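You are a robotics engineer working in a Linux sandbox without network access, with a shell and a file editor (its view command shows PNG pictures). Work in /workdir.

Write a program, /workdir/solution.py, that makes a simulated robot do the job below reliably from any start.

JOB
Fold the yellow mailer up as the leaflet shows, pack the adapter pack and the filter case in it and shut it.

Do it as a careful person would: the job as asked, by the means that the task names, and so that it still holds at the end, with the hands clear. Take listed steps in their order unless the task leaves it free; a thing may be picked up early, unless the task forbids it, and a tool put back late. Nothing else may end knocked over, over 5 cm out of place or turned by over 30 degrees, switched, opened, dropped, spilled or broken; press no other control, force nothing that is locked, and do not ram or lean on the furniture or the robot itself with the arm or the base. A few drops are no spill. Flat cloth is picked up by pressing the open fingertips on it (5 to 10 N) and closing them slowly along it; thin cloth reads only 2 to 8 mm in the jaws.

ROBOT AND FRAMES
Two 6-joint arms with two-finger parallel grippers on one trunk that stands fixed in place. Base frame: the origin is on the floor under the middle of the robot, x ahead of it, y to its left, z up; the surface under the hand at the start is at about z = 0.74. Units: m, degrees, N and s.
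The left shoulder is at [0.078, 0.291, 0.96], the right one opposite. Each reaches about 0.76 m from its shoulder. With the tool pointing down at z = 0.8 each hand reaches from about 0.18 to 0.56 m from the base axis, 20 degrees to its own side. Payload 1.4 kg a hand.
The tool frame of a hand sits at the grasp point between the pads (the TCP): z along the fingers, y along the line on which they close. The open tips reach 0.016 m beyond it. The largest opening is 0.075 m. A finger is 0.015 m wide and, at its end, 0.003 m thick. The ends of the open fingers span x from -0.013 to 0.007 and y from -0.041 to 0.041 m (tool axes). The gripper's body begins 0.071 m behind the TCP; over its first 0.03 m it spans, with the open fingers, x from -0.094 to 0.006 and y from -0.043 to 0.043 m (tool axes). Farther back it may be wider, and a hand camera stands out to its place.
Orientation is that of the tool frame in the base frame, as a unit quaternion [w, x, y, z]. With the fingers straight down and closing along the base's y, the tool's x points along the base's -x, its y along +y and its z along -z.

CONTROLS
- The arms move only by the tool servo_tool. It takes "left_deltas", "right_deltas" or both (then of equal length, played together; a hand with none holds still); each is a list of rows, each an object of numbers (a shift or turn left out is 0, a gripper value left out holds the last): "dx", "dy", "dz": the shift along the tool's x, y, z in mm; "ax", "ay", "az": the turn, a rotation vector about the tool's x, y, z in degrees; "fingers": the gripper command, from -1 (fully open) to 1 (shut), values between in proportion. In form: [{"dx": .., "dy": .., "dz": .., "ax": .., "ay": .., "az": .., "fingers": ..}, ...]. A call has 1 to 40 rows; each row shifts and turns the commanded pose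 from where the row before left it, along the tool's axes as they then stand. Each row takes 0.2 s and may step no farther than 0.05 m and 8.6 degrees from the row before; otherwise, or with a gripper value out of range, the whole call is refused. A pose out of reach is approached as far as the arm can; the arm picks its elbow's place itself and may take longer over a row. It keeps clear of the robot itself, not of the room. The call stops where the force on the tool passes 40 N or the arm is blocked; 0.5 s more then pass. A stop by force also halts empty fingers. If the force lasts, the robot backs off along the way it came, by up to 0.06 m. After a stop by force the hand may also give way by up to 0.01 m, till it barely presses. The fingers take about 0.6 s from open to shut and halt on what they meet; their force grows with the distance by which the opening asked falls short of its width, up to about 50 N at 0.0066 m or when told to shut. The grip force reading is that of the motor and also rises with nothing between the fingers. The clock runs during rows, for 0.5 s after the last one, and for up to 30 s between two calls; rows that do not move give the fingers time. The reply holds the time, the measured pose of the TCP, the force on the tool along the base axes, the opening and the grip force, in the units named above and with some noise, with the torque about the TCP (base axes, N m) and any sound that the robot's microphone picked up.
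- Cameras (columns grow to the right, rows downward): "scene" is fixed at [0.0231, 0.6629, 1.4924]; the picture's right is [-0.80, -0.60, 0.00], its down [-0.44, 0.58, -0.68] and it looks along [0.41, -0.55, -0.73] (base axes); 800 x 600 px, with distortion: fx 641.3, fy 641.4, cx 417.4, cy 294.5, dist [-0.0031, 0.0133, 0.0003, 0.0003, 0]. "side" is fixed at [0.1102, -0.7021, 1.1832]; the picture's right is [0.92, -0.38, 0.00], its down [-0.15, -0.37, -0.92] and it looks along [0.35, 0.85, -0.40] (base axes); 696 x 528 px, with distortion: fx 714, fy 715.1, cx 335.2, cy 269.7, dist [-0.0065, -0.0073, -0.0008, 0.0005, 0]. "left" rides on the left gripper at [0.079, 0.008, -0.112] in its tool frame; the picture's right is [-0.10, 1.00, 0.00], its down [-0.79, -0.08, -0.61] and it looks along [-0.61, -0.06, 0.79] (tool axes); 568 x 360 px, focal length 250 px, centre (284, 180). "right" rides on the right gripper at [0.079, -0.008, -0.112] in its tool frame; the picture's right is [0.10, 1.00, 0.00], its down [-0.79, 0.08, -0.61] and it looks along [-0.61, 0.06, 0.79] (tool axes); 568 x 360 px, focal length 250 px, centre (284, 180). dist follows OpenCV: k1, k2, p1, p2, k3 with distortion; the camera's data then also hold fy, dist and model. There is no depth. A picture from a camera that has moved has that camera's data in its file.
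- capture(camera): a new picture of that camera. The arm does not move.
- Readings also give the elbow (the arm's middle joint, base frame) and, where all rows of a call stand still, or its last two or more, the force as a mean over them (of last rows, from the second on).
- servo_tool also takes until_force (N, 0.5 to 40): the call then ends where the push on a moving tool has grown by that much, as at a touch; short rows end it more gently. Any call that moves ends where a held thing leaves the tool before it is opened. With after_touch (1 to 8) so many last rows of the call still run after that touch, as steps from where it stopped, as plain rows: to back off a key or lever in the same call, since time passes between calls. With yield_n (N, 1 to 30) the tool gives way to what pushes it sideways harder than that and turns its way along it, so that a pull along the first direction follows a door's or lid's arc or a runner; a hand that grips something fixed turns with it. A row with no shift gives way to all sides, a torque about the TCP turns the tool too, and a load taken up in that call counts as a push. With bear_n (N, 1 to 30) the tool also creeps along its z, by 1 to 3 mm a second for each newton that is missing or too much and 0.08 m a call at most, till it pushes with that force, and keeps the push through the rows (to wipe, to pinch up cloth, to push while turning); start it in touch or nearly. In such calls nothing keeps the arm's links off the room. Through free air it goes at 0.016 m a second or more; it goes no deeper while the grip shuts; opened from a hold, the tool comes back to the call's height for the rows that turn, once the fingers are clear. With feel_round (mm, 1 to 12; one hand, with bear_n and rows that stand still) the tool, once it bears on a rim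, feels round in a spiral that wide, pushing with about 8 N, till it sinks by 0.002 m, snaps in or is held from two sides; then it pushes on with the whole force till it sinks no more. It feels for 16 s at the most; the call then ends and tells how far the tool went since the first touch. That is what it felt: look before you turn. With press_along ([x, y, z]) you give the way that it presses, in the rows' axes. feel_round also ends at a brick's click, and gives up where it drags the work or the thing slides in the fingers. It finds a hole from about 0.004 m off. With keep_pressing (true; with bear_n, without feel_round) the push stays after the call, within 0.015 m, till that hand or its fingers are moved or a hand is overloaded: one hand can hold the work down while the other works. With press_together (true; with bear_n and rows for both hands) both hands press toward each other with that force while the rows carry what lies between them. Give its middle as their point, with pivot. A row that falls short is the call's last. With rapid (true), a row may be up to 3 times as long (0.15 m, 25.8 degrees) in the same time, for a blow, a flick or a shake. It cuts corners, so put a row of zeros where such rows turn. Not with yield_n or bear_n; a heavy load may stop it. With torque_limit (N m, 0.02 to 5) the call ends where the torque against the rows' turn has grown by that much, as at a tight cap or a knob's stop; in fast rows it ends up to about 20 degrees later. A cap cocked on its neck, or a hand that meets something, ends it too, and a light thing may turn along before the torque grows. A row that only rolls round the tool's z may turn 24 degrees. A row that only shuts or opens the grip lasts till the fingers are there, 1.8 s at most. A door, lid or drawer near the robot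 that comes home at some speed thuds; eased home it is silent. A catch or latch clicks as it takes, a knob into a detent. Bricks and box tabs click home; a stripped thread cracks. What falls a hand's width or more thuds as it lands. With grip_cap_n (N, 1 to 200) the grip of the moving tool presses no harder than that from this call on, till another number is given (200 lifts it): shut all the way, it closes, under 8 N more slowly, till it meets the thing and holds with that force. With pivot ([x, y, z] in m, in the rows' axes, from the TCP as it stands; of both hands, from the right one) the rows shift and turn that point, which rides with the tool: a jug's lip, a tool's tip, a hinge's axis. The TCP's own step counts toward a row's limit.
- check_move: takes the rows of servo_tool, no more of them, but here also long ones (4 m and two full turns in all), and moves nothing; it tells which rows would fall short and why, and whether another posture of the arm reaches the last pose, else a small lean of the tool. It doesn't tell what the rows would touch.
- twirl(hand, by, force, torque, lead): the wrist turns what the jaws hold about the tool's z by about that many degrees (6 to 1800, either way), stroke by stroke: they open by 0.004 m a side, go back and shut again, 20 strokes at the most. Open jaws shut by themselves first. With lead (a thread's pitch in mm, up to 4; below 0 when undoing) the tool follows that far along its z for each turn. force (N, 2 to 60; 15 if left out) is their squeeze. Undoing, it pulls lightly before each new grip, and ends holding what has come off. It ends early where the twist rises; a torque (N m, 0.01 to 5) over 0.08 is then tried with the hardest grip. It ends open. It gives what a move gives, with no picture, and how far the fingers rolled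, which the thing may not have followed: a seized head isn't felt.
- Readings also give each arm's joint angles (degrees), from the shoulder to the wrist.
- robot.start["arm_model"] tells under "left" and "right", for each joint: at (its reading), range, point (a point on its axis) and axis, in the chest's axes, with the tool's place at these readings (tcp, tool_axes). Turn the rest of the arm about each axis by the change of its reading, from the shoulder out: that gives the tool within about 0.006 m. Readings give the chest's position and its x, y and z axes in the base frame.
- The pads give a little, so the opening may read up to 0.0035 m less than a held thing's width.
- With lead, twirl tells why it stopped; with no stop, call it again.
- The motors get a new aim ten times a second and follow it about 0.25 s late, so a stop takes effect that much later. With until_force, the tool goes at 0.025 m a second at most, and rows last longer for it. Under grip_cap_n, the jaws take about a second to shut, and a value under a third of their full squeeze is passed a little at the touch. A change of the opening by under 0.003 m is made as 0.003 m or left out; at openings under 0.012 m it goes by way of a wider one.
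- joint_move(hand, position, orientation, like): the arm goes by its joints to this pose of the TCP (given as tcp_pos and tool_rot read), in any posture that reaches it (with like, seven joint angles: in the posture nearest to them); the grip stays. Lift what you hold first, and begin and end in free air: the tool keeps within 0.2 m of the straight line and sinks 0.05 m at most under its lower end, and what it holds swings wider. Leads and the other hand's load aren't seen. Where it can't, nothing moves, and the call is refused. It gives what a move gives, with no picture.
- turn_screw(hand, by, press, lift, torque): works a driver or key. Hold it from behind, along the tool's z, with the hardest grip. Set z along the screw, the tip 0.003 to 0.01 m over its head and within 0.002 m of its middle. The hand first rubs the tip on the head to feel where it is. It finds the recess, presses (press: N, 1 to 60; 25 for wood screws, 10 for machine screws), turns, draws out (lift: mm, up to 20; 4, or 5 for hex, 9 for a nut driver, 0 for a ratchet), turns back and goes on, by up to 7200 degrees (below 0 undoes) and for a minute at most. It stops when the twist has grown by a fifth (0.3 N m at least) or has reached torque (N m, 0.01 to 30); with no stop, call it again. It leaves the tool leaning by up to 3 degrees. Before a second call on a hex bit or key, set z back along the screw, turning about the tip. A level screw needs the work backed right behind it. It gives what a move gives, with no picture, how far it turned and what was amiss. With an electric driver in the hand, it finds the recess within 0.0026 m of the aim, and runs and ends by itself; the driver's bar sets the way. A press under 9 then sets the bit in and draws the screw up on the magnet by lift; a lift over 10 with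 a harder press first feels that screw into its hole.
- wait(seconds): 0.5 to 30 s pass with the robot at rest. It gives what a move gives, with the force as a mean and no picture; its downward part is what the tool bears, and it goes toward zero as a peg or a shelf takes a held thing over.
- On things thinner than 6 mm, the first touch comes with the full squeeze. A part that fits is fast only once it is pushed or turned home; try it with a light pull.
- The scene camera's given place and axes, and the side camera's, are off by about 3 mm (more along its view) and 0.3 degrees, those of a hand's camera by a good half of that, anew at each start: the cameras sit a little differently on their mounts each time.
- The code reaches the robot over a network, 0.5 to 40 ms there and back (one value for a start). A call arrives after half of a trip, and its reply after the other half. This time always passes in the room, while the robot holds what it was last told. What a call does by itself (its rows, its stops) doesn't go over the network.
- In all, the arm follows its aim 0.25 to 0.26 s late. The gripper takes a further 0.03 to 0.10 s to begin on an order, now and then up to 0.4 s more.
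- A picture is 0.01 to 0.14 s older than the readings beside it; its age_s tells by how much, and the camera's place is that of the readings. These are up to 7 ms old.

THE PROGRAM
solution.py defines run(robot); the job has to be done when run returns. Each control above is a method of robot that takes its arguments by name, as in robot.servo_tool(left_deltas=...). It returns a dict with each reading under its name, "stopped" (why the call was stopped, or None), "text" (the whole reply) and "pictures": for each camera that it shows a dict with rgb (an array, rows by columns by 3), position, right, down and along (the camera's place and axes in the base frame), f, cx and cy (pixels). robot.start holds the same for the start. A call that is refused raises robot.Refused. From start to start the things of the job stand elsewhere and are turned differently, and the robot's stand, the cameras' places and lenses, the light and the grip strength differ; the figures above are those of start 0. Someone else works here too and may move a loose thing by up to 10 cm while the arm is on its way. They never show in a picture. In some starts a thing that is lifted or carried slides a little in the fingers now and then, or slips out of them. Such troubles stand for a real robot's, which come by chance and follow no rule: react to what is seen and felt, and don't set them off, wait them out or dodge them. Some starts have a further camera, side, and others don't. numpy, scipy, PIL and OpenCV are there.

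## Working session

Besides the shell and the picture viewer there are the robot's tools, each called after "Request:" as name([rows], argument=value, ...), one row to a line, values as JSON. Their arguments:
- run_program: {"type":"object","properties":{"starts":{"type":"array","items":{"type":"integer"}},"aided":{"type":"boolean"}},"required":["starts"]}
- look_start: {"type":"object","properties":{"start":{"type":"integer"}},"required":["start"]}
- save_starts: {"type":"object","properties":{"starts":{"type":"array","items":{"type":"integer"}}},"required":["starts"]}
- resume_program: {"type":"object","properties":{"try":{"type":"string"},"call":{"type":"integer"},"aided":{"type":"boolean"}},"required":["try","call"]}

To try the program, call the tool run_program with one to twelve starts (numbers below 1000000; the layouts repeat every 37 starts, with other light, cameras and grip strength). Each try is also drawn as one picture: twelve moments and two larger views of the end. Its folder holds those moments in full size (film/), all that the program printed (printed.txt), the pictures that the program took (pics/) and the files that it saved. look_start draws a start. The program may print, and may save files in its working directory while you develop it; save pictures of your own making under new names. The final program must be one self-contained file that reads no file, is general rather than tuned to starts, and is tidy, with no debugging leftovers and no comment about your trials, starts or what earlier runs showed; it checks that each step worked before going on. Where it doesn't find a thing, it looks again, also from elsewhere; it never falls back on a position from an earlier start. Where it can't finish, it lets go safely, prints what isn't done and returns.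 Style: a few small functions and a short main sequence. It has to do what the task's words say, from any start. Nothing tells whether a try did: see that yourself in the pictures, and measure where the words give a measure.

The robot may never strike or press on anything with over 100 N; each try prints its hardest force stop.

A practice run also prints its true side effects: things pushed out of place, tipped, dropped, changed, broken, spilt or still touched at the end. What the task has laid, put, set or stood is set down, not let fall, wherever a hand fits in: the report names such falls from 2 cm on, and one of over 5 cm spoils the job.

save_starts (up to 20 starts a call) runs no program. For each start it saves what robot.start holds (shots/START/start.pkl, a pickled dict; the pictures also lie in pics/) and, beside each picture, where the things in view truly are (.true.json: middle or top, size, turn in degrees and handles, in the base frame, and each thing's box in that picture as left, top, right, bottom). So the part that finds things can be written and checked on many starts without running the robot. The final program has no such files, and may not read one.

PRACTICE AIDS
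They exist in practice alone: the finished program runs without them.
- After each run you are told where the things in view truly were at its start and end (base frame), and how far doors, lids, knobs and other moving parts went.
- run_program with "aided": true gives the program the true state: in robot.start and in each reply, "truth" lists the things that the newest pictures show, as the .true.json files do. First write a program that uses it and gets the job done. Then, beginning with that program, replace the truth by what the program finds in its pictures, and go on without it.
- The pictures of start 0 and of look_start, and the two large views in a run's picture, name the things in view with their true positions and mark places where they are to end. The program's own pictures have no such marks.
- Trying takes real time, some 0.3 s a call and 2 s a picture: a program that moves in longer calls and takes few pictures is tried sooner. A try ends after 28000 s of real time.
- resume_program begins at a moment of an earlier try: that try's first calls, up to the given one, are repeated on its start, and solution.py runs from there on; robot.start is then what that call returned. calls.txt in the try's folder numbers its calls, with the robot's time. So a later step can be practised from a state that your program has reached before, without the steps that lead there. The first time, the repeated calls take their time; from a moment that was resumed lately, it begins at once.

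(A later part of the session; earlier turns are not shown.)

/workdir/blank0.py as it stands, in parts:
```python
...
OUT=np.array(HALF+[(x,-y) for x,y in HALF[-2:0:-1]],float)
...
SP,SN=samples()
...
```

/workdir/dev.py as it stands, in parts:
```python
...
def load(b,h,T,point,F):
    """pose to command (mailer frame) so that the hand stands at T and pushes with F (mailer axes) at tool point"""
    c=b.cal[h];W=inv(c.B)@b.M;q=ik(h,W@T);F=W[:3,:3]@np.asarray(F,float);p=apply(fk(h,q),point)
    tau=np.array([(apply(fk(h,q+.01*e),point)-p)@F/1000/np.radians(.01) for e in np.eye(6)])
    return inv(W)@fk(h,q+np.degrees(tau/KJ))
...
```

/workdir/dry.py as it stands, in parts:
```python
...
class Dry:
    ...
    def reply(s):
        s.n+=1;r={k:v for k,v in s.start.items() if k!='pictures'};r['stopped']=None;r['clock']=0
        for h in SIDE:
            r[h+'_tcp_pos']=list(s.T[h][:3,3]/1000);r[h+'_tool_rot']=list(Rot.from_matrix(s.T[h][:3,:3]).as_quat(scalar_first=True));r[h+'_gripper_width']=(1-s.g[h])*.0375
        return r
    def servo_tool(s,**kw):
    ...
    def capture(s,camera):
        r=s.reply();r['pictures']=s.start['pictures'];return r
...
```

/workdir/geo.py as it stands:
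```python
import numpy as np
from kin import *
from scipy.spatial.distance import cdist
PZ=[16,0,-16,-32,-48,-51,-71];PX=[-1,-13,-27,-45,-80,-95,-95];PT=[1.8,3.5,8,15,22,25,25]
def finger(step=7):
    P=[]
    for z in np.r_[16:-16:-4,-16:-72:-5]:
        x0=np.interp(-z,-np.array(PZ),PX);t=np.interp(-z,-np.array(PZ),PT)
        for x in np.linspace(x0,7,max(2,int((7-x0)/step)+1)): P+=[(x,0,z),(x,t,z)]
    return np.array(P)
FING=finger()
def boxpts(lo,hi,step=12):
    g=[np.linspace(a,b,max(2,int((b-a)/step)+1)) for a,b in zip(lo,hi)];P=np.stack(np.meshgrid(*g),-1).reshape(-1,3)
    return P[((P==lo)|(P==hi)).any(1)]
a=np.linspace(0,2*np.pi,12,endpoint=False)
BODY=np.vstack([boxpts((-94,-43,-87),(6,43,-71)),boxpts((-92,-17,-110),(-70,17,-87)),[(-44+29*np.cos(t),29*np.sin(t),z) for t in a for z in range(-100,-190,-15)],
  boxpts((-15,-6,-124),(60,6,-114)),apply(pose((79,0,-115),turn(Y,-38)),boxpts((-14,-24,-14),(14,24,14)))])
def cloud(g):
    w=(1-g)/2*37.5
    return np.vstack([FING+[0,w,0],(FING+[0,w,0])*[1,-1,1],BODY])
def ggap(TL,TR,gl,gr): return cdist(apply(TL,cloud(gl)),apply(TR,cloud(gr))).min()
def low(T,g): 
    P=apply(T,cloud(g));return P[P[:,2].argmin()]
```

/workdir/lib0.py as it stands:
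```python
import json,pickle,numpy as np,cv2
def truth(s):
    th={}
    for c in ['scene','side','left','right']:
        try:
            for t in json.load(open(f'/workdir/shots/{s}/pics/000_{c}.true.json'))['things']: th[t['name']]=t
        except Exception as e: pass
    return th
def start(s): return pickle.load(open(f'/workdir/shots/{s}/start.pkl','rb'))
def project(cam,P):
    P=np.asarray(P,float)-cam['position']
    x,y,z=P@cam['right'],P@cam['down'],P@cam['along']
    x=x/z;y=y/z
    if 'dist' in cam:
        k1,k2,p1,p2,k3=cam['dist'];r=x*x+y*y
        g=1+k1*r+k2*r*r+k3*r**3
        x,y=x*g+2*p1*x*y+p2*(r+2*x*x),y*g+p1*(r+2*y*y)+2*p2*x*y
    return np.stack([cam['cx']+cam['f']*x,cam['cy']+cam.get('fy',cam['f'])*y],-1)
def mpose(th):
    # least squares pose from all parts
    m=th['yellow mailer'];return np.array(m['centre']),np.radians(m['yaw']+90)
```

View /workdir/v/a.png

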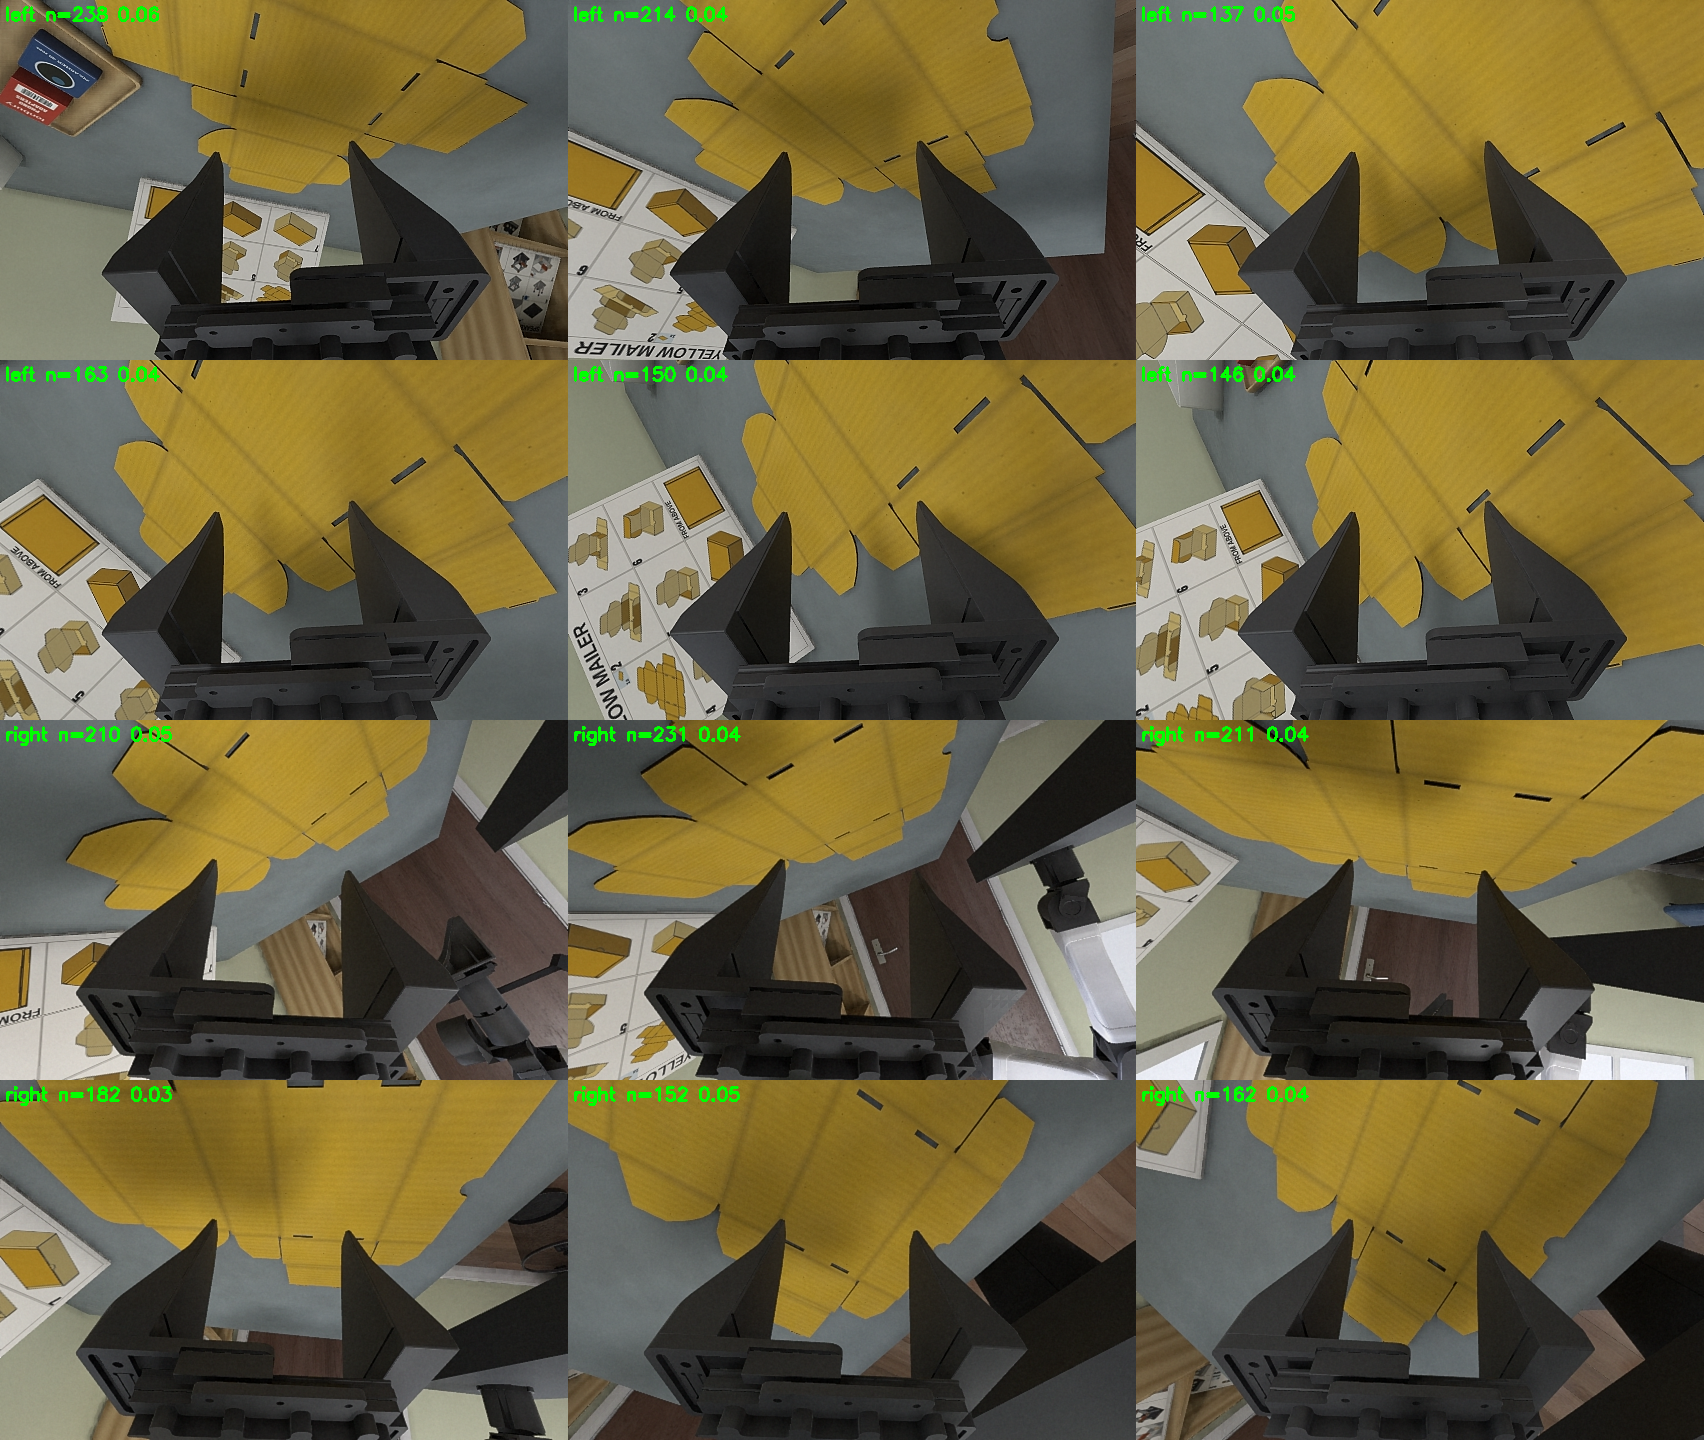

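```bash
cd /workdir; python -c "
from blank0 import *
np.set_printoptions(precision=1,suppress=True,linewidth=200)
S=np.load('sp.npy');d=((S-SP)*SN).sum(1)
k=0
for a,b in zip(OUT,np.roll(OUT,-1,0)):
    L=np.linalg.norm(b-a)
    if L<8 or (abs(a[0]-b[0])<.1 and 57<abs(a[0])<60): continue
    n=len(np.arange(3,L-2,4));print(a,b,d[k:k+n][::max(1,n//6)]);k+=n
"; python cal3.py >/dev/null
```

```text
[-106.5    0. ] [-109.7    7.8] [-0.2]
[-109.7    7.8] [-117.5   11. ] [-0.4]
[-117.5   11. ] [-117.5   85. ] [0.1 0.1 0.1 0.1 0.1 0.1]
[-115.5   85.5] [-114.  113.] [ 0.1  0.  -0.  -0.1 -0.1 -0.1]
[-114.  113.] [-99.5 137.5] [-0.3 -0.1 -0.1  0.   0.1  0.2]
[-99.5 137.5] [-63.  137.5] [-0.   0.2  0.2  0.2  0.3  0.3  0.3  0.4]
[-54.  149.5] [-51. 216.] [ 0.   0.2  0.1  0.1  0.1  0.  -0.1 -0.1]
[-51. 216.] [-41. 216.] [-0.1 -0.1]
[-38.  219.5] [-22.  219.5] [-1.7 -2.  -1.5]
[-19. 216.] [ 19. 216.] [-0.2 -0.1 -0.1 -0.1 -0.1 -0.1 -0.2 -0.1 -0.1]
[ 22.  219.5] [ 38.  219.5] [-0.7 -1.3 -1.8]
[ 41. 216.] [ 51. 216.] [-0.1 -0.2]
[ 51. 216.] [ 54.  149.5] [-0.5 -0.   0.   0.1  0.   0.   0.1 -0.1]
[ 63.  137.5] [ 99.5 137.5] [0.2 0.2 0.3 0.2 0.2 0.2 0.2 0.2]
[ 99.5 137.5] [114. 113.] [ 0.3  0.2  0.2  0.  -0.  -0.2]
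[114. 113.] [115.5  85.5] [-0.2 -0.1 -0.1 -0.1 -0.1 -0.1]
[119.  78.] [121.5  89. ] [ 0. -1.]
[121.5  89. ] [127.  99.] [-1.3 -1.1]
[127.  99.] [138. 111.] [-1.2 -1.  -1.1]
[138. 111.] [152. 121.] [-1.1 -1.  -0.9 -0.8]
[152. 121.] [170. 130.] [-0.5 -0.1  0.3  0.5]
[170. 130.] [203. 130.] [-0.7 -0.7 -0.8 -0.8 -0.8 -0.8 -0.8]
[203. 130.] [221.   77.5] [-0.7 -0.6 -0.5 -0.4 -0.3 -0.2 -0.3]
[227.5  73. ] [264.   72.5] [-0.3 -0.2 -0.1 -0.1 -0.   0.1  0.1  0.1]
[264.   72.5] [273.  70.] [-0.4 -0.9]
[273.  70.] [279.  64.] [-1.]
[279.  64.] [281.5  55. ] [-0.5  0.1]
[281.5  55. ] [281.5   0. ] [0.5 0.9 0.8 0.8 0.8 0.7 0.6]
[281.5   0. ] [281.5 -55. ] [0.6 0.6 0.8 0.7 0.7 0.7 0.6]
[281.5 -55. ] [279. -64.] [ 0.1 -0.8]
[279. -64.] [273. -70.] [-1.]
[273. -70.] [264.  -72.5] [-0.9 -0.5]
[264.  -72.5] [227.5 -73. ] [-0.2  0.1  0.1 -0.  -0.1 -0.  -0.1 -0.2]
[221.  -77.5] [ 203. -130.] [-0.3 -0.3 -0.4 -0.2 -0.4 -0.4 -0.6]
[ 203. -130.] [ 170. -130.] [-0.8 -0.7 -0.7 -0.7 -0.7 -0.7 -0.7]
[ 170. -130.] [ 152. -121.] [ 0.3  0.4  0.1 -0.2]
[ 152. -121.] [ 138. -111.] [-0.8 -0.9 -0.9 -1.1]
[ 138. -111.] [127. -99.] [-1.2 -1.  -1. ]
[127. -99.] [121.5 -89. ] [-1.1 -1.1]
[121.5 -89. ] [119. -78.] [-1.  0.]
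[115.5 -85.5] [ 114. -113.] [ 0.  -0.1 -0.1 -0.1 -0.2 -0.2]
[ 114. -113.] [  99.5 -137.5] [-0.3 -0.2 -0.   0.   0.1  0.2]
[  99.5 -137.5] [  63.  -137.5] [0.2 0.2 0.2 0.2 0.2 0.2 0.2 0.2]
[  54.  -149.5] [  51. -216.] [-0.1  0.1  0.   0.1  0.1 -0.1 -0.1 -0.1]
[  51. -216.] [  41. -216.] [ 0.  -0.4]
[  38.  -219.5] [  22.  -219.5] [-2.3 -2.2 -1.8]
[  19. -216.] [ -19. -216.] [-0.1 -0.2 -0.1 -0.1 -0.1 -0.1 -0.2 -0.1 -0.1]
[ -22.  -219.5] [ -38.  -219.5] [-1.2 -1.8 -1.3]
[ -41. -216.] [ -51. -216.] [-0.3 -0.3]
[ -51. -216.] [ -54.  -149.5] [ 0.1 -0.  -0.   0.   0.1  0.1  0.1  0.2]
[ -63.  -137.5] [ -99.5 -137.5] [0.1 0.1 0.1 0.1 0.1 0.1 0.1 0.1]
[ -99.5 -137.5] [-114. -113.] [ 0.1  0.  -0.  -0.1 -0.2 -0.3]
[-114. -113.] [-115.5  -85.5] [-0.2 -0.1 -0.1 -0.1 -0.   0. ]
[-117.5  -85. ] [-117.5  -11. ] [0.  0.1 0.1 0.1 0.1 0.1]
[-117.5  -11. ] [-109.7   -7.8] [-0.3]
[-109.7   -7.8] [-106.5    0. ] [-0.4]
```

View /workdir/v/a.png

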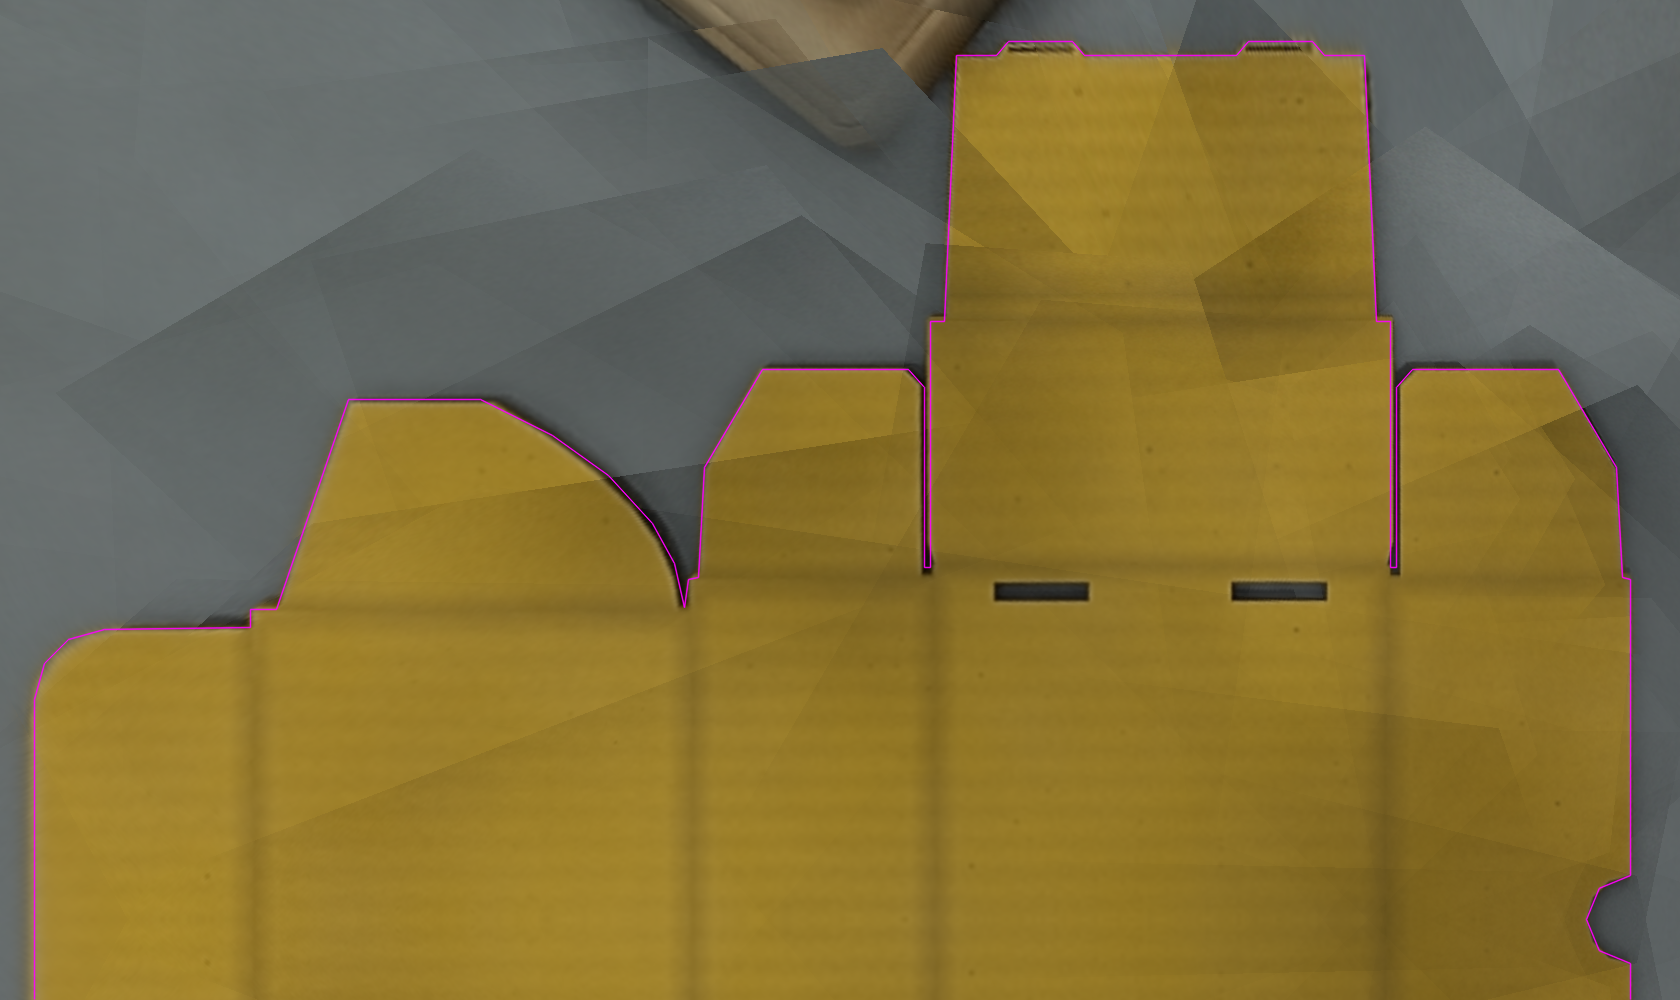

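```bash
mkdir -p /workdir/old && cd /workdir && cp dev.py dry.py old/ && cat > core.py <<'EOF'
import cv2
import numpy as np
from scipy.ndimage import map_coordinates
from scipy.optimize import least_squares

X, Y, Z = np.eye(3)
TABLE = 740.0
CARD = 2.6


class Failed(Exception):
    """A step that did not work."""


# ---------------------------------------------------------------- geometry

def turn(axis, degrees):
    return cv2.Rodrigues(np.radians(np.asarray(axis, float) * degrees))[0]


def rotvec(R):
    return np.degrees(cv2.Rodrigues(R)[0].ravel())


def pose(p=(0, 0, 0), R=np.eye(3)):
    T = np.eye(4)
    T[:3, :3], T[:3, 3] = R, p
    return T


def inv(T):
    return pose(-T[:3, :3].T @ T[:3, 3], T[:3, :3].T)


def apply(T, points):
    return np.asarray(points, float) @ T[:3, :3].T + T[:3, 3]


def shift(v):
    """The pose for a shift and a rotation vector."""
    return pose(v[:3], turn(v[3:], 1))


def unshift(T):
    return np.r_[T[:3, 3], rotvec(T[:3, :3])]


def on_table(x, y, yaw):
    return pose((x, y, TABLE), turn(Z, yaw))


def place_of(T):
    return np.array([T[0, 3], T[1, 3], np.degrees(np.arctan2(T[1, 0], T[0, 0]))])


def wrap(degrees, period=360):
    return (degrees + period / 2) % period - period / 2


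# ---------------------------------------------------------------- the blank
# Mailer frame: origin under the middle of the floor, x towards the lid, y to the left.

def whole(half):
    return half + [(x, -y) for x, y in half[::-1]]


def cut_panels():
    """name: (parent, a point on the crease, way out from the crease, outline)"""
    ear = [(59, 85), (59, 133), (63, 137.7), (99.5, 137.7), (113.8, 113), (115.5, 85)]
    panels = {
        'floor': (None, None, None, whole([(-56.5, 88.2), (56.5, 88.2)])),
        'front wall': ('floor', (-56.5, 0), -X,
                       whole([(-106.5, 1), (-109.7, 7.8), (-117.6, 11), (-117.6, 85), (-56.5, 85)])),
        'back wall': ('floor', (56.5, 0), X, whole([(56.5, 85), (117.5, 85)])),
        'lid': ('back wall', (117.5, 0), X, whole([(117.5, 77.3), (227.3, 77.3)])),
        'tuck flap': ('lid', (227.3, 0), X,
                      whole([(227.3, 72.7), (262, 72.6), (272.5, 69.2), (279, 62.7), (282.1, 53)]))}
    for side, s in (('left', 1), ('right', -1)):
        for name, parent, crease, outline in (
                ('front ear', 'front wall', 85, [(-x, y) for x, y in ear]),
                ('back ear', 'back wall', 85, ear),
                ('outer wall', 'floor', 88.2, [(-57.5, 88.2), (-57.5, 149.3), (57.5, 149.3), (57.5, 88.2)]),
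                ('wall top', f'{side} outer wall', 149.3, [(-54, 149.3), (-53.8, 156.2), (53.8, 156.2), (54, 149.3)]),
                ('inner wall', f'{side} wall top', 156.2, [(-53.8, 156.2), (-51, 215.9), (51, 215.9), (53.8, 156.2)]),
                ('lid wing', 'lid', 77.3, [(119.5, 77.3), (122.5, 88.5), (128, 98.3), (138.7, 110.2), (152.4, 120.4),
                                           (168, 129.3), (202.5, 129.3), (220.7, 77.3)])):
            panels[f'{side} {name}'] = (parent, (0, s * crease), s * Y, [(x, s * y) for x, y in outline])
    return panels


PANELS = cut_panels()
NAMES = list(PANELS)
CORNER = np.array([125, 225])


def flat_map():
    """The panel at each place of the flat blank, in half millimetres; -1 beside it."""
    labels = np.full((900, 820), -1, np.int8)
    for i, (_, _, _, outline) in enumerate(PANELS.values()):
        cv2.fillPoly(labels, [np.round((outline + CORNER) * 32).astype(np.int32)], i, shift=4)
    return labels


LABELS = flat_map()


def panel_at(points):
    u, v = np.round((points[:, :2] + CORNER) * 2).astype(int).T
    return LABELS[v.clip(0, 899), u.clip(0, 819)]


def rim_points():
    """Points round each panel: panel, place, outward normal, and whether the card is cut there."""
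    rows = []
    for i, (_, _, _, outline) in enumerate(PANELS.values()):
        P = np.c_[outline, np.zeros(len(outline))]
        Q = np.roll(P, -1, 0)
        sense = np.sign(np.cross(P, Q)[:, 2].sum())
        for a, b in zip(P, Q):
            length = np.linalg.norm(b - a)
            normal = sense * np.cross(b - a, Z) / length
            rows += [(i, *(a + (b - a) * t / length), *normal) for t in np.arange(3, length - 2.9, 4)]
    rows = np.array(rows)
    place, normal = rows[:, 1:4], rows[:, 4:]
    return rows[:, 0].astype(int), place, normal, panel_at(place + 0.8 * normal) < 0


OWNER, RIM, NORMAL, CUT = rim_points()


def panel_poses(fold):
    """Each panel's pose in the mailer frame; its own z = 0 is the middle of the card."""
    poses = {'floor': pose((0, 0, CARD / 2))}
    for name in NAMES[1:]:
        parent, point, way, _ = PANELS[name]
        R, p = turn((way[1], -way[0], 0), fold[name]), np.r_[point, 0]
        poses[name] = poses[parent] @ pose(p - R @ p, R)
    return np.array(list(poses.values()))


class Mailer:
    """Where the mailer lies and how far each crease is folded."""

    def __init__(self, frame, fold=None):
        self.frame = frame
        self.fold = dict(fold or dict.fromkeys(NAMES[1:], 0.0))


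# ---------------------------------------------------------------- pictures

class Picture:
    def __init__(self, data):
        self.data = data
        axes = np.array([data['right'], data['down'], data['along']], float).T
        self.pose = pose(np.array(data['position']) * 1000, turn(rotvec(axes), 1))
        self.rgb = cv2.GaussianBlur(np.asarray(data['rgb'], np.float32), (0, 0), 0.6)
        r, g, b = cv2.split(self.rgb)
        self.chroma = (r + g) / 2 - b
        self.yellow = 2 * (np.minimum(r, 1.25 * g) - b) / (r + g + 20)

    def project(self, points):
        """Pixels of points given in the camera's frame."""
        d = self.data
        x, y = np.moveaxis(points[..., :2] / np.maximum(points[..., 2:], 1), -1, 0)
        k1, k2, p1, p2, k3 = d.get('dist', [0] * 5)
        r = np.minimum(x * x + y * y, 2)
        g = 1 + k1 * r + k2 * r ** 2 + k3 * r ** 3
        x, y = x * g + 2 * p1 * x * y + p2 * (r + 2 * x * x), y * g + p1 * (r + 2 * y * y) + 2 * p2 * x * y
        return np.stack([d['cx'] - 0.5 + d['f'] * x, d['cy'] - 0.5 + d.get('fy', d['f']) * y], -1)

    def pixels(self, points):
        return self.project(apply(inv(self.pose), points))


def sample(image, pixels, outside=np.nan):
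    return map_coordinates(image, [pixels[..., 1], pixels[..., 0]], order=1, cval=outside)


def card_on_ray(poses, eye, points, skip):
    """How far along each ray from the eye (1 at its point) the nearest panel other than skip lies."""
    nearest = np.full(len(points), np.inf)
    for i, T in enumerate(poses):
        a, b = apply(inv(T), eye), apply(inv(T), points)
        t = a[2] / (a[2] - b[:, 2] + 1e-9)
        hit = (t > 0) & (t < 9) & (skip != i) & (panel_at(a + t.clip(0, 9)[:, None] * (b - a)) == i)
        nearest[hit] = np.minimum(nearest[hit], t[hit])
    return nearest


def carry(poses, owner, points):
    return np.einsum('nij,nj->ni', poses[owner, :3, :3], points) + poses[owner, :3, 3]


def expected_edges(picture, mailer):
    """The rim points where the yellow should end in this picture: index, place, pixel and normal."""
    poses = inv(picture.pose) @ mailer.frame @ panel_poses(mailer.fold)
    facing = -np.sign((poses[:, :3, 2] * poses[:, :3, 3]).sum(1))[OWNER, None] * Z * CARD / 2
    points = carry(poses, OWNER, RIM + facing)
    pixel = picture.project(points)

    def seen_step(step):
        return picture.project(carry(poses, OWNER, RIM + facing + step)) - pixel

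    normal = seen_step(np.cross(NORMAL, Z)) @ [[0, 1], [-1, 0]]
    normal /= np.linalg.norm(normal, axis=1)[:, None] + 1e-9
    spread = (seen_step(NORMAL) * normal).sum(1)
    normal *= np.sign(spread)[:, None]
    eye = np.zeros(3)
    beyond = points + np.c_[normal, 0 * spread] * points[:, 2:] * 3 / picture.data['f']
    bare = card_on_ray(poses, eye, beyond, OWNER) == np.inf
    dark_cut = CUT & ((seen_step(-2 * facing) * normal).sum(1) > 1)
    shown = card_on_ray(poses, eye, points, OWNER) > 0.98
    ok = shown & (bare | dark_cut) & (np.abs(spread) > 0.1) & (points[:, 2] > 40)
    ok &= np.isfinite(sample(picture.yellow, pixel))
    return np.flatnonzero(ok), (RIM + facing)[ok], pixel[ok], normal[ok]


def nearest_edges(picture, pixel, normal, reach):
    """How far along each normal the yellow really ends; nan where it doesn't within reach."""
    steps = np.arange(-reach - 3, reach + 3.1, 0.5)
    line = pixel[:, None] + steps[:, None] * normal[:, None]
    chroma, yellow = sample(picture.chroma, line), sample(picture.yellow, line)
    drop = np.nan_to_num(chroma[:, 3:-7] - chroma[:, 7:-3])
    strong = (drop > 0.25 * np.maximum(chroma[:, :-10], 20)) & (yellow[:, :-10] > 0.55)
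    peak = strong[:, 1:-1] & (drop[:, 1:-1] >= drop[:, :-2]) & (drop[:, 1:-1] > drop[:, 2:])
    k = np.argmax(peak * (reach + 1 - np.abs(steps[6:-6])), 1)
    a, b, c = (drop[np.arange(len(k)), k + j] for j in range(3))
    offset = steps[k + 6] + 0.25 * (a - c) / (a - 2 * b + c - 1e-6)
    return np.where(peak.any(1), offset, np.nan)


def fit(pictures, mailer, slack, loose, reaches=(20, 14, 9, 6, 4, 2, 2)):
    """Fit the mailer to the edges in the pictures. slack: the doubt in its pose, loose: that in
    the named creases. Gives the fitted mailer and the share of its expected edges that were found."""
    doubt = np.r_[slack, list(loose.values())]

    def varied(v):
        fold = {name: mailer.fold[name] + a for name, a in zip(loose, v[6:])}
        return Mailer(mailer.frame @ shift(v[:6]), {**mailer.fold, **fold})

    def misfit(v):
        m = varied(v)
        poses = m.frame @ panel_poses(m.fold)
        return np.concatenate([((p.pixels(carry(poses, OWNER[i], rim)) - target) * normal).sum(1)
                               for p, i, rim, target, normal in matches])

    v = np.zeros(len(doubt))
    for reach in reaches:
        matches, expected = [], 1
        for picture in pictures:
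            i, rim, pixel, normal = expected_edges(picture, varied(v))
            offset = nearest_edges(picture, pixel, normal, reach)
            ok = np.isfinite(offset)
            matches.append((picture, i[ok], rim[ok], (pixel + offset[:, None] * normal)[ok], normal[ok]))
            expected += len(i)
        error = misfit(v)
        J = np.array([(misfit(v + 0.01 * e) - error) / 0.01 for e in np.eye(len(v))]).T
        step, scale = np.zeros(len(v)), reach / 4
        for _ in range(6):
            weight = 0.1 / (scale ** 2 + (error + J @ step) ** 2)
            step = -np.linalg.solve(J.T * weight @ J + np.diag(doubt ** -2.0), J.T * weight @ error + v / doubt ** 2)
        v = v + step
    return varied(v), (np.abs(misfit(v)) < 1).sum() / expected


# ---------------------------------------------------------------- the arms

DOWN = np.diag([-1.0, 1, -1])
FLANGE = pose((166.3, 0, -44), np.array([[0, 0, 1.0], [0, 1, 0], [-1, 0, 0]]))
TIP = np.array([3.0, 0, 15])
LIMITS = np.array([[-148, 173], [-88, 118], [14, 175], [-88, 88], [2, 178], [-118, 118]])
STIFFNESS = np.array([250, 300, 115, 15, 15, 10.0])
OPEN = 75.0


def forward(s, q):
    """The tool's pose for the joint angles of the left (s = 1) or right (s = -1) arm."""
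    T = np.eye(4)
    for p, axis, angle in (((60, 300 * s, 960), -s * Z, q[0]), ((20, 0, 0), Y, q[1]), ((0, 0, 264), Y, q[2] - 90),
                           ((245, 0, 60), Y, q[3]), ((74, 0, 0), s * Z, q[4] - 90), ((0, 0, 0), -s * X, q[5])):
        T = T @ pose(p, turn(axis, angle))
    return T @ FLANGE


def joints(s, T):
    wrist = T @ inv(FLANGE)
    x, y, z = wrist[:3, 3] - (60, 300 * s, 960)
    swing = np.degrees(np.arctan2(y, x))
    R = turn(Z, -swing) @ wrist[:3, :3]
    aside = np.degrees(np.arcsin(np.clip(R[1, 0], -1, 1)))
    dip = wrap(np.degrees(np.arctan2(-R[2, 0], R[0, 0])) - 90) + 90
    R = (turn(Y, dip) @ turn(Z, aside)).T @ R
    r = np.hypot(x, y) - 20 - 74 * np.cos(np.radians(dip))
    h = z + 74 * np.sin(np.radians(dip))
    d, upper, fore = np.hypot(r, h), 264, np.hypot(245, 60)
    if d > upper + fore:
        raise Failed('a place is out of reach')
    shoulder = 90 - np.degrees(np.arctan2(h, r) + np.arccos((upper ** 2 + d * d - fore ** 2) / (2 * upper * d)))
    elbow = 180 - np.degrees(np.arccos((upper ** 2 + fore ** 2 - d * d) / (2 * upper * fore)) - np.arctan2(60, 245))
    return np.array([-s * swing, shoulder, elbow, dip - shoulder - elbow + 90, 90 + s * aside,
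                     -s * np.degrees(np.arctan2(R[2, 1], R[1, 1]))])


def at(x, y, z, yaw=0, pitch=0, roll=0, gap=0, finger=0, push=0):
    """A stop of the left hand; the right hand takes its mirror image. The fingertips are at x, y, z:
    the middle between them, or the tip on the tool's +y (finger = 1) or -y (finger = -1) side.
    At yaw 0 the jaws close along y and the camera is on the -x side. pitch lowers the camera's side,
    roll lowers the -y side. gap is the opening and push the force downward."""
    return np.array([x, y, z, yaw, pitch, roll, gap, finger, push], float)


def tool_pose(stop):
    R = turn(Z, stop[3]) @ turn(Y, -stop[4]) @ turn(X, stop[5]) @ DOWN
    return pose(stop[:3] - R @ (TIP + stop[7] * stop[6] / 2 * Y), R)


def stop_of(T, gap, finger):
    R = T[:3, :3] @ DOWN
    angles = np.degrees([np.arctan2(R[1, 0], R[0, 0]), np.arcsin(R[2, 0]), np.arctan2(R[2, 1], R[2, 2])])
    return at(*apply(T, TIP + finger * gap / 2 * Y), *angles, gap, finger)


class Hand:
    """One arm: what it was last told, and how its true poses differ from its readings."""
    DOUBT = np.array([1, 1, 1, 3, 3, 3, 15, 15, 15, 1, 1, 1, 1.5, 1.5, 1.5, 0.2, 0.2, 0.2])

    def __init__(self, name, reply):
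        self.name, self.s = name, 1 if name == 'left' else -1
        self.mirror = np.array([1, self.s, 1, self.s, 1, self.s, 1, self.s, 1])
        self.set_errors(np.zeros(18))
        self.told = self.reading(reply)
        self.gap = min(OPEN, reply[name + '_gripper_width'] * 1000)

    def set_errors(self, errors):
        """Six joint offsets, the shift of the arm's foot and that of the camera."""
        foot = pose((60, 300 * self.s, 900))
        self.errors, self.foot, self.mount = errors, foot @ shift(errors[6:12]) @ inv(foot), shift(errors[12:])

    def reading(self, reply):
        w, *v = reply[self.name + '_tool_rot']
        sine = np.linalg.norm(v)
        return pose(np.array(reply[self.name + '_tcp_pos']) * 1000,
                    turn(np.array(v) / sine, 2 * np.degrees(np.arctan2(sine, w))))

    def true(self, reading):
        return self.foot @ forward(self.s, joints(self.s, reading) + self.errors[:6])

    def order(self, frame, stop):
        """What to tell the arm so that it comes to this stop and pushes as asked."""
        q = joints(self.s, inv(self.foot) @ frame @ tool_pose(stop))
        if stop[8]:
            tip = TIP + stop[7] * stop[6] / 2 * Y
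            rise = np.array([apply(forward(self.s, q + 0.01 * e), tip)[2] for e in np.eye(6)])
            levers = (rise - apply(forward(self.s, q), tip)[2]) / np.radians(0.01) / 1000
            q = q - np.degrees(stop[8] * levers / STIFFNESS)
        return forward(self.s, q - self.errors[:6])

    def path(self, frame, stops, speed):
        """Orders, one for each row, that lead through the stops."""
        stops = np.atleast_2d(stops) * self.mirror
        here = stop_of(inv(frame) @ self.true(self.told), self.gap, stops[0, 7])
        rows = []
        for there in stops:
            here[3] = there[3] + wrap(here[3] - there[3])
            line = np.linspace(here, there, 9)
            orders = [self.order(frame, stop) for stop in line]
            steps = np.array([unshift(inv(a) @ b) for a, b in zip(orders, orders[1:])])
            seconds = 8 * max(np.linalg.norm(steps[:, :3], axis=1).max() / speed,
                              np.linalg.norm(steps[:, 3:], axis=1).max() / 41, abs(there[6] - here[6]) / 800)
            line = np.linspace(here, there, 2 + int(seconds / 0.2))[1:]
            rows += [(self.order(frame, stop), stop[6]) for stop in line]
            here = there.copy()
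        return rows

    def row(self, order, gap):
        step = unshift(inv(self.told) @ order)
        self.told, self.gap = order, gap
        values = np.r_[step, np.clip(1 - 2 * gap / OPEN, -1, 1)]
        return dict(zip(('dx', 'dy', 'dz', 'ax', 'ay', 'az', 'fingers'), values.tolist()))


class Cell:
    """The robot and what is known of the things before it."""

    def __init__(self, robot):
        self.robot, self.reply = robot, robot.start
        self.left, self.right = Hand('left', self.reply), Hand('right', self.reply)
        self.mailer = Mailer(on_table(0, 0, 0))

    def other(self, hand):
        return self.right if hand is self.left else self.left

    def move(self, plans, speed=240, frame=None, **options):
        """Lead each hand through its stops, given in the mailer frame unless another is named."""
        frame = self.mailer.frame if frame is None else frame
        paths = {hand: hand.path(frame, stops, speed) for hand, stops in plans.items()}
        count = max(map(len, paths.values()))
        for first in range(0, count, 40):
            rows = {hand.name + '_deltas': [hand.row(*path[min(i, len(path) - 1)])
                                            for i in range(first, min(count, first + 40))]
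                    for hand, path in paths.items()}
            self.reply = self.robot.servo_tool(**rows, **options)
            if self.reply['stopped']:
                for hand in paths:
                    hand.told = hand.reading(self.reply)
                raise Failed(f"the arm stopped: {self.reply['stopped']}")

    def tip(self, hand, finger=0):
        """Where the hand's fingertips are, in the terms of its stops."""
        T = inv(self.mailer.frame) @ hand.true(hand.reading(self.reply))
        return stop_of(T, self.reply[hand.name + '_gripper_width'] * 1000, finger * hand.s) * hand.mirror

    def look(self, hand):
        """A picture from the hand's camera, with the camera's true pose."""
        picture = Picture(self.robot.capture(camera=hand.name)['pictures'][hand.name])
        picture.reading = hand.reading(self.reply)
        picture.on_tool = inv(picture.reading) @ picture.pose
        picture.pose = hand.true(picture.reading) @ hand.mount @ picture.on_tool
        return picture


def solve_errors(sightings, frame):
    """Both arms' errors and the blank's place, from its poses as the hand cameras saw them."""
    hands = list(sightings)

    def misfit(v):
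        rest = [v[:3] / 20]
        blank = frame @ pose((v[0], v[1], 0), turn(Z, v[2]))
        for hand, errors in zip(hands, v[3:].reshape(-1, 18)):
            hand.set_errors(errors)
            rest.append(errors / Hand.DOUBT)
            for reading, seen in sightings[hand]:
                rest.append(unshift(inv(blank) @ hand.true(reading) @ hand.mount @ seen) / [.4, .4, .4, .1, .1, .1])
        return np.concatenate(rest)

    best = least_squares(misfit, np.zeros(3 + 18 * len(hands)), method='lm').x
    return np.abs(misfit(best)).max(), frame @ pose((best[0], best[1], 0), turn(Z, best[2]))
EOF
cat > t1.py <<'EOF'
import pickle,time
from core import *
np.set_printoptions(precision=2,suppress=True,linewidth=200)
out=pickle.load(open('cal1.pkl','rb'))
M=Mailer(on_table(370.8,17,3.2))
import lib0
st=lib0.start(34);H={h:Hand(h,st) for h in('left','right')}
S={h:[] for h in H.values()}
for o in out:
    p=Picture(o[4]);t=time.time()
    m,share=fit([p],M,[20,20,20,4,4,4],{},(36,28,20,14,9,6,4,2,2))
    old=p.pose@o[5]@pose((0,0,-2.6))
    print(o[0],round(share,2),unshift(inv(old)@m.frame),round(time.time()-t,2))
    S[H[o[0]]].append((o[2],inv(o[2])@m.frame))
pickle.dump({h.name:v for h,v in S.items()},open('sight34.pkl','wb'))
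t=time.time();print(solve_errors(S,M.frame)[0],time.time()-t)
for h in H.values(): print(h.errors)
EOF
python t1.py
```

```text
left 0.87 [-0.09 -0.31  0.27  0.07  0.04  0.06] 0.18
left 0.77 [ 0.08 -0.17  0.21  0.02  0.06  0.06] 0.17
left 0.64 [-0.21 -0.61  0.54  0.12  0.09  0.14] 0.16
left 0.7 [ 0.07 -0.18  0.36  0.06  0.09  0.03] 0.16
left 0.69 [-0.66  0.08  1.06  0.09  0.17  0.03] 0.17
left 0.68 [-0.29 -0.47  0.57  0.11  0.06  0.18] 0.17
left 0.77 [ 0.13  0.32  0.16 -0.05  0.05 -0.12] 0.17
left 0.73 [ 0.54  0.17 -0.06 -0.08  0.06 -0.18] 0.17
left 0.84 [ 0.05  0.13  0.05 -0.03 -0.01 -0.03] 0.17
left 0.9 [ 0.12  0.22  0.08 -0.02  0.02 -0.02] 0.17
left 0.85 [-0.05 -0.44 -0.45 -0.14 -0.06  0.06] 0.17
left 0.83 [ 0.24  0.05  0.61  0.07  0.15 -0.08] 0.16
left 0.79 [ 0.36  0.46  0.49  0.03  0.12 -0.15] 0.16
left 0.82 [ 0.05  0.13  0.09 -0.    0.01 -0.04] 0.17
left 0.75 [-0.01  0.09 -0.06 -0.02 -0.03 -0.02] 0.16
left 0.73 [-0.04  0.03  0.24 -0.01  0.01  0.  ] 0.17
left 0.79 [-0.02 -0.3   0.6   0.09  0.13  0.09] 0.17
left 0.87 [ 0.03  0.08  0.04 -0.03 -0.02  0.  ] 0.17
left 0.88 [-1.15  0.02 -0.28 -0.17 -0.25  0.42] 0.16
left 0.88 [-0.62  0.49 -0.18 -0.25 -0.29  0.19] 0.16
right 0.87 [ 0.35 -0.05  0.02  0.05  0.07  0.1 ] 0.16
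right 0.89 [ 0.21 -0.13  0.09  0.02  0.05  0.07] 0.17
right 0.82 [-0.07  0.14  0.06 -0.02 -0.   -0.05] 0.16
right 0.82 [ 0.1  -0.09  0.08  0.03  0.02  0.03] 0.16
right 0.78 [-0.29 -0.06 -0.13  0.11 -0.13 -0.08] 0.16
right 0.81 [-0.01 -0.03  0.03  0.06 -0.01  0.01] 0.16
right 0.7 [ 0.12 -0.25  0.06  0.07  0.02  0.06] 0.16
right 0.68 [ 0.09 -0.23  0.22  0.01  0.05  0.04] 0.16
right 0.81 [ 0.01 -0.04  0.1   0.02  0.01  0.01] 0.16
right 0.78 [ 0.07 -0.06  0.07  0.06  0.    0.02] 0.16
right 0.86 [ 0.06 -0.21  0.14  0.02  0.03  0.04] 0.16
right 0.86 [-0.06  0.13 -0.18  0.09 -0.03 -0.02] 0.16
right 0.78 [-0.94 -0.18 -0.46  0.27 -0.22 -0.34] 0.16
right 0.86 [ 0.06 -0.15  0.19 -0.05 -0.01  0.01] 0.16
right 0.96 [-0.75  0.3  -0.55  0.2  -0.22 -0.28] 0.16
right 0.71 [-0.15  0.1   0.08 -0.01 -0.01 -0.04] 0.16
right 0.79 [ 0.01  0.04  0.09 -0.04 -0.01 -0.01] 0.16
right 0.71 [ 0.17  0.24  0.1  -0.09  0.03 -0.05] 0.16
right 0.74 [ 0.44  0.43 -0.11 -0.09  0.   -0.11] 0.16
right 0.88 [ 0.03  0.09  0.06 -0.02 -0.   -0.04] 0.16
3.2812136145128656 5.502664089202881
[ 0.13  0.08 -0.01 -3.38  0.01  1.13 -8.91  1.55  1.11  0.42 -0.25 -0.12 -0.74  0.23  1.5   0.02  0.05 -0.01]
[-0.2   0.48  0.18  0.38 -0.68 -1.31  6.66 -0.51 -1.06 -0.37 -0.51 -0.2  -0.32  1.48 -0.82 -0.16  0.03 -0.03]
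```

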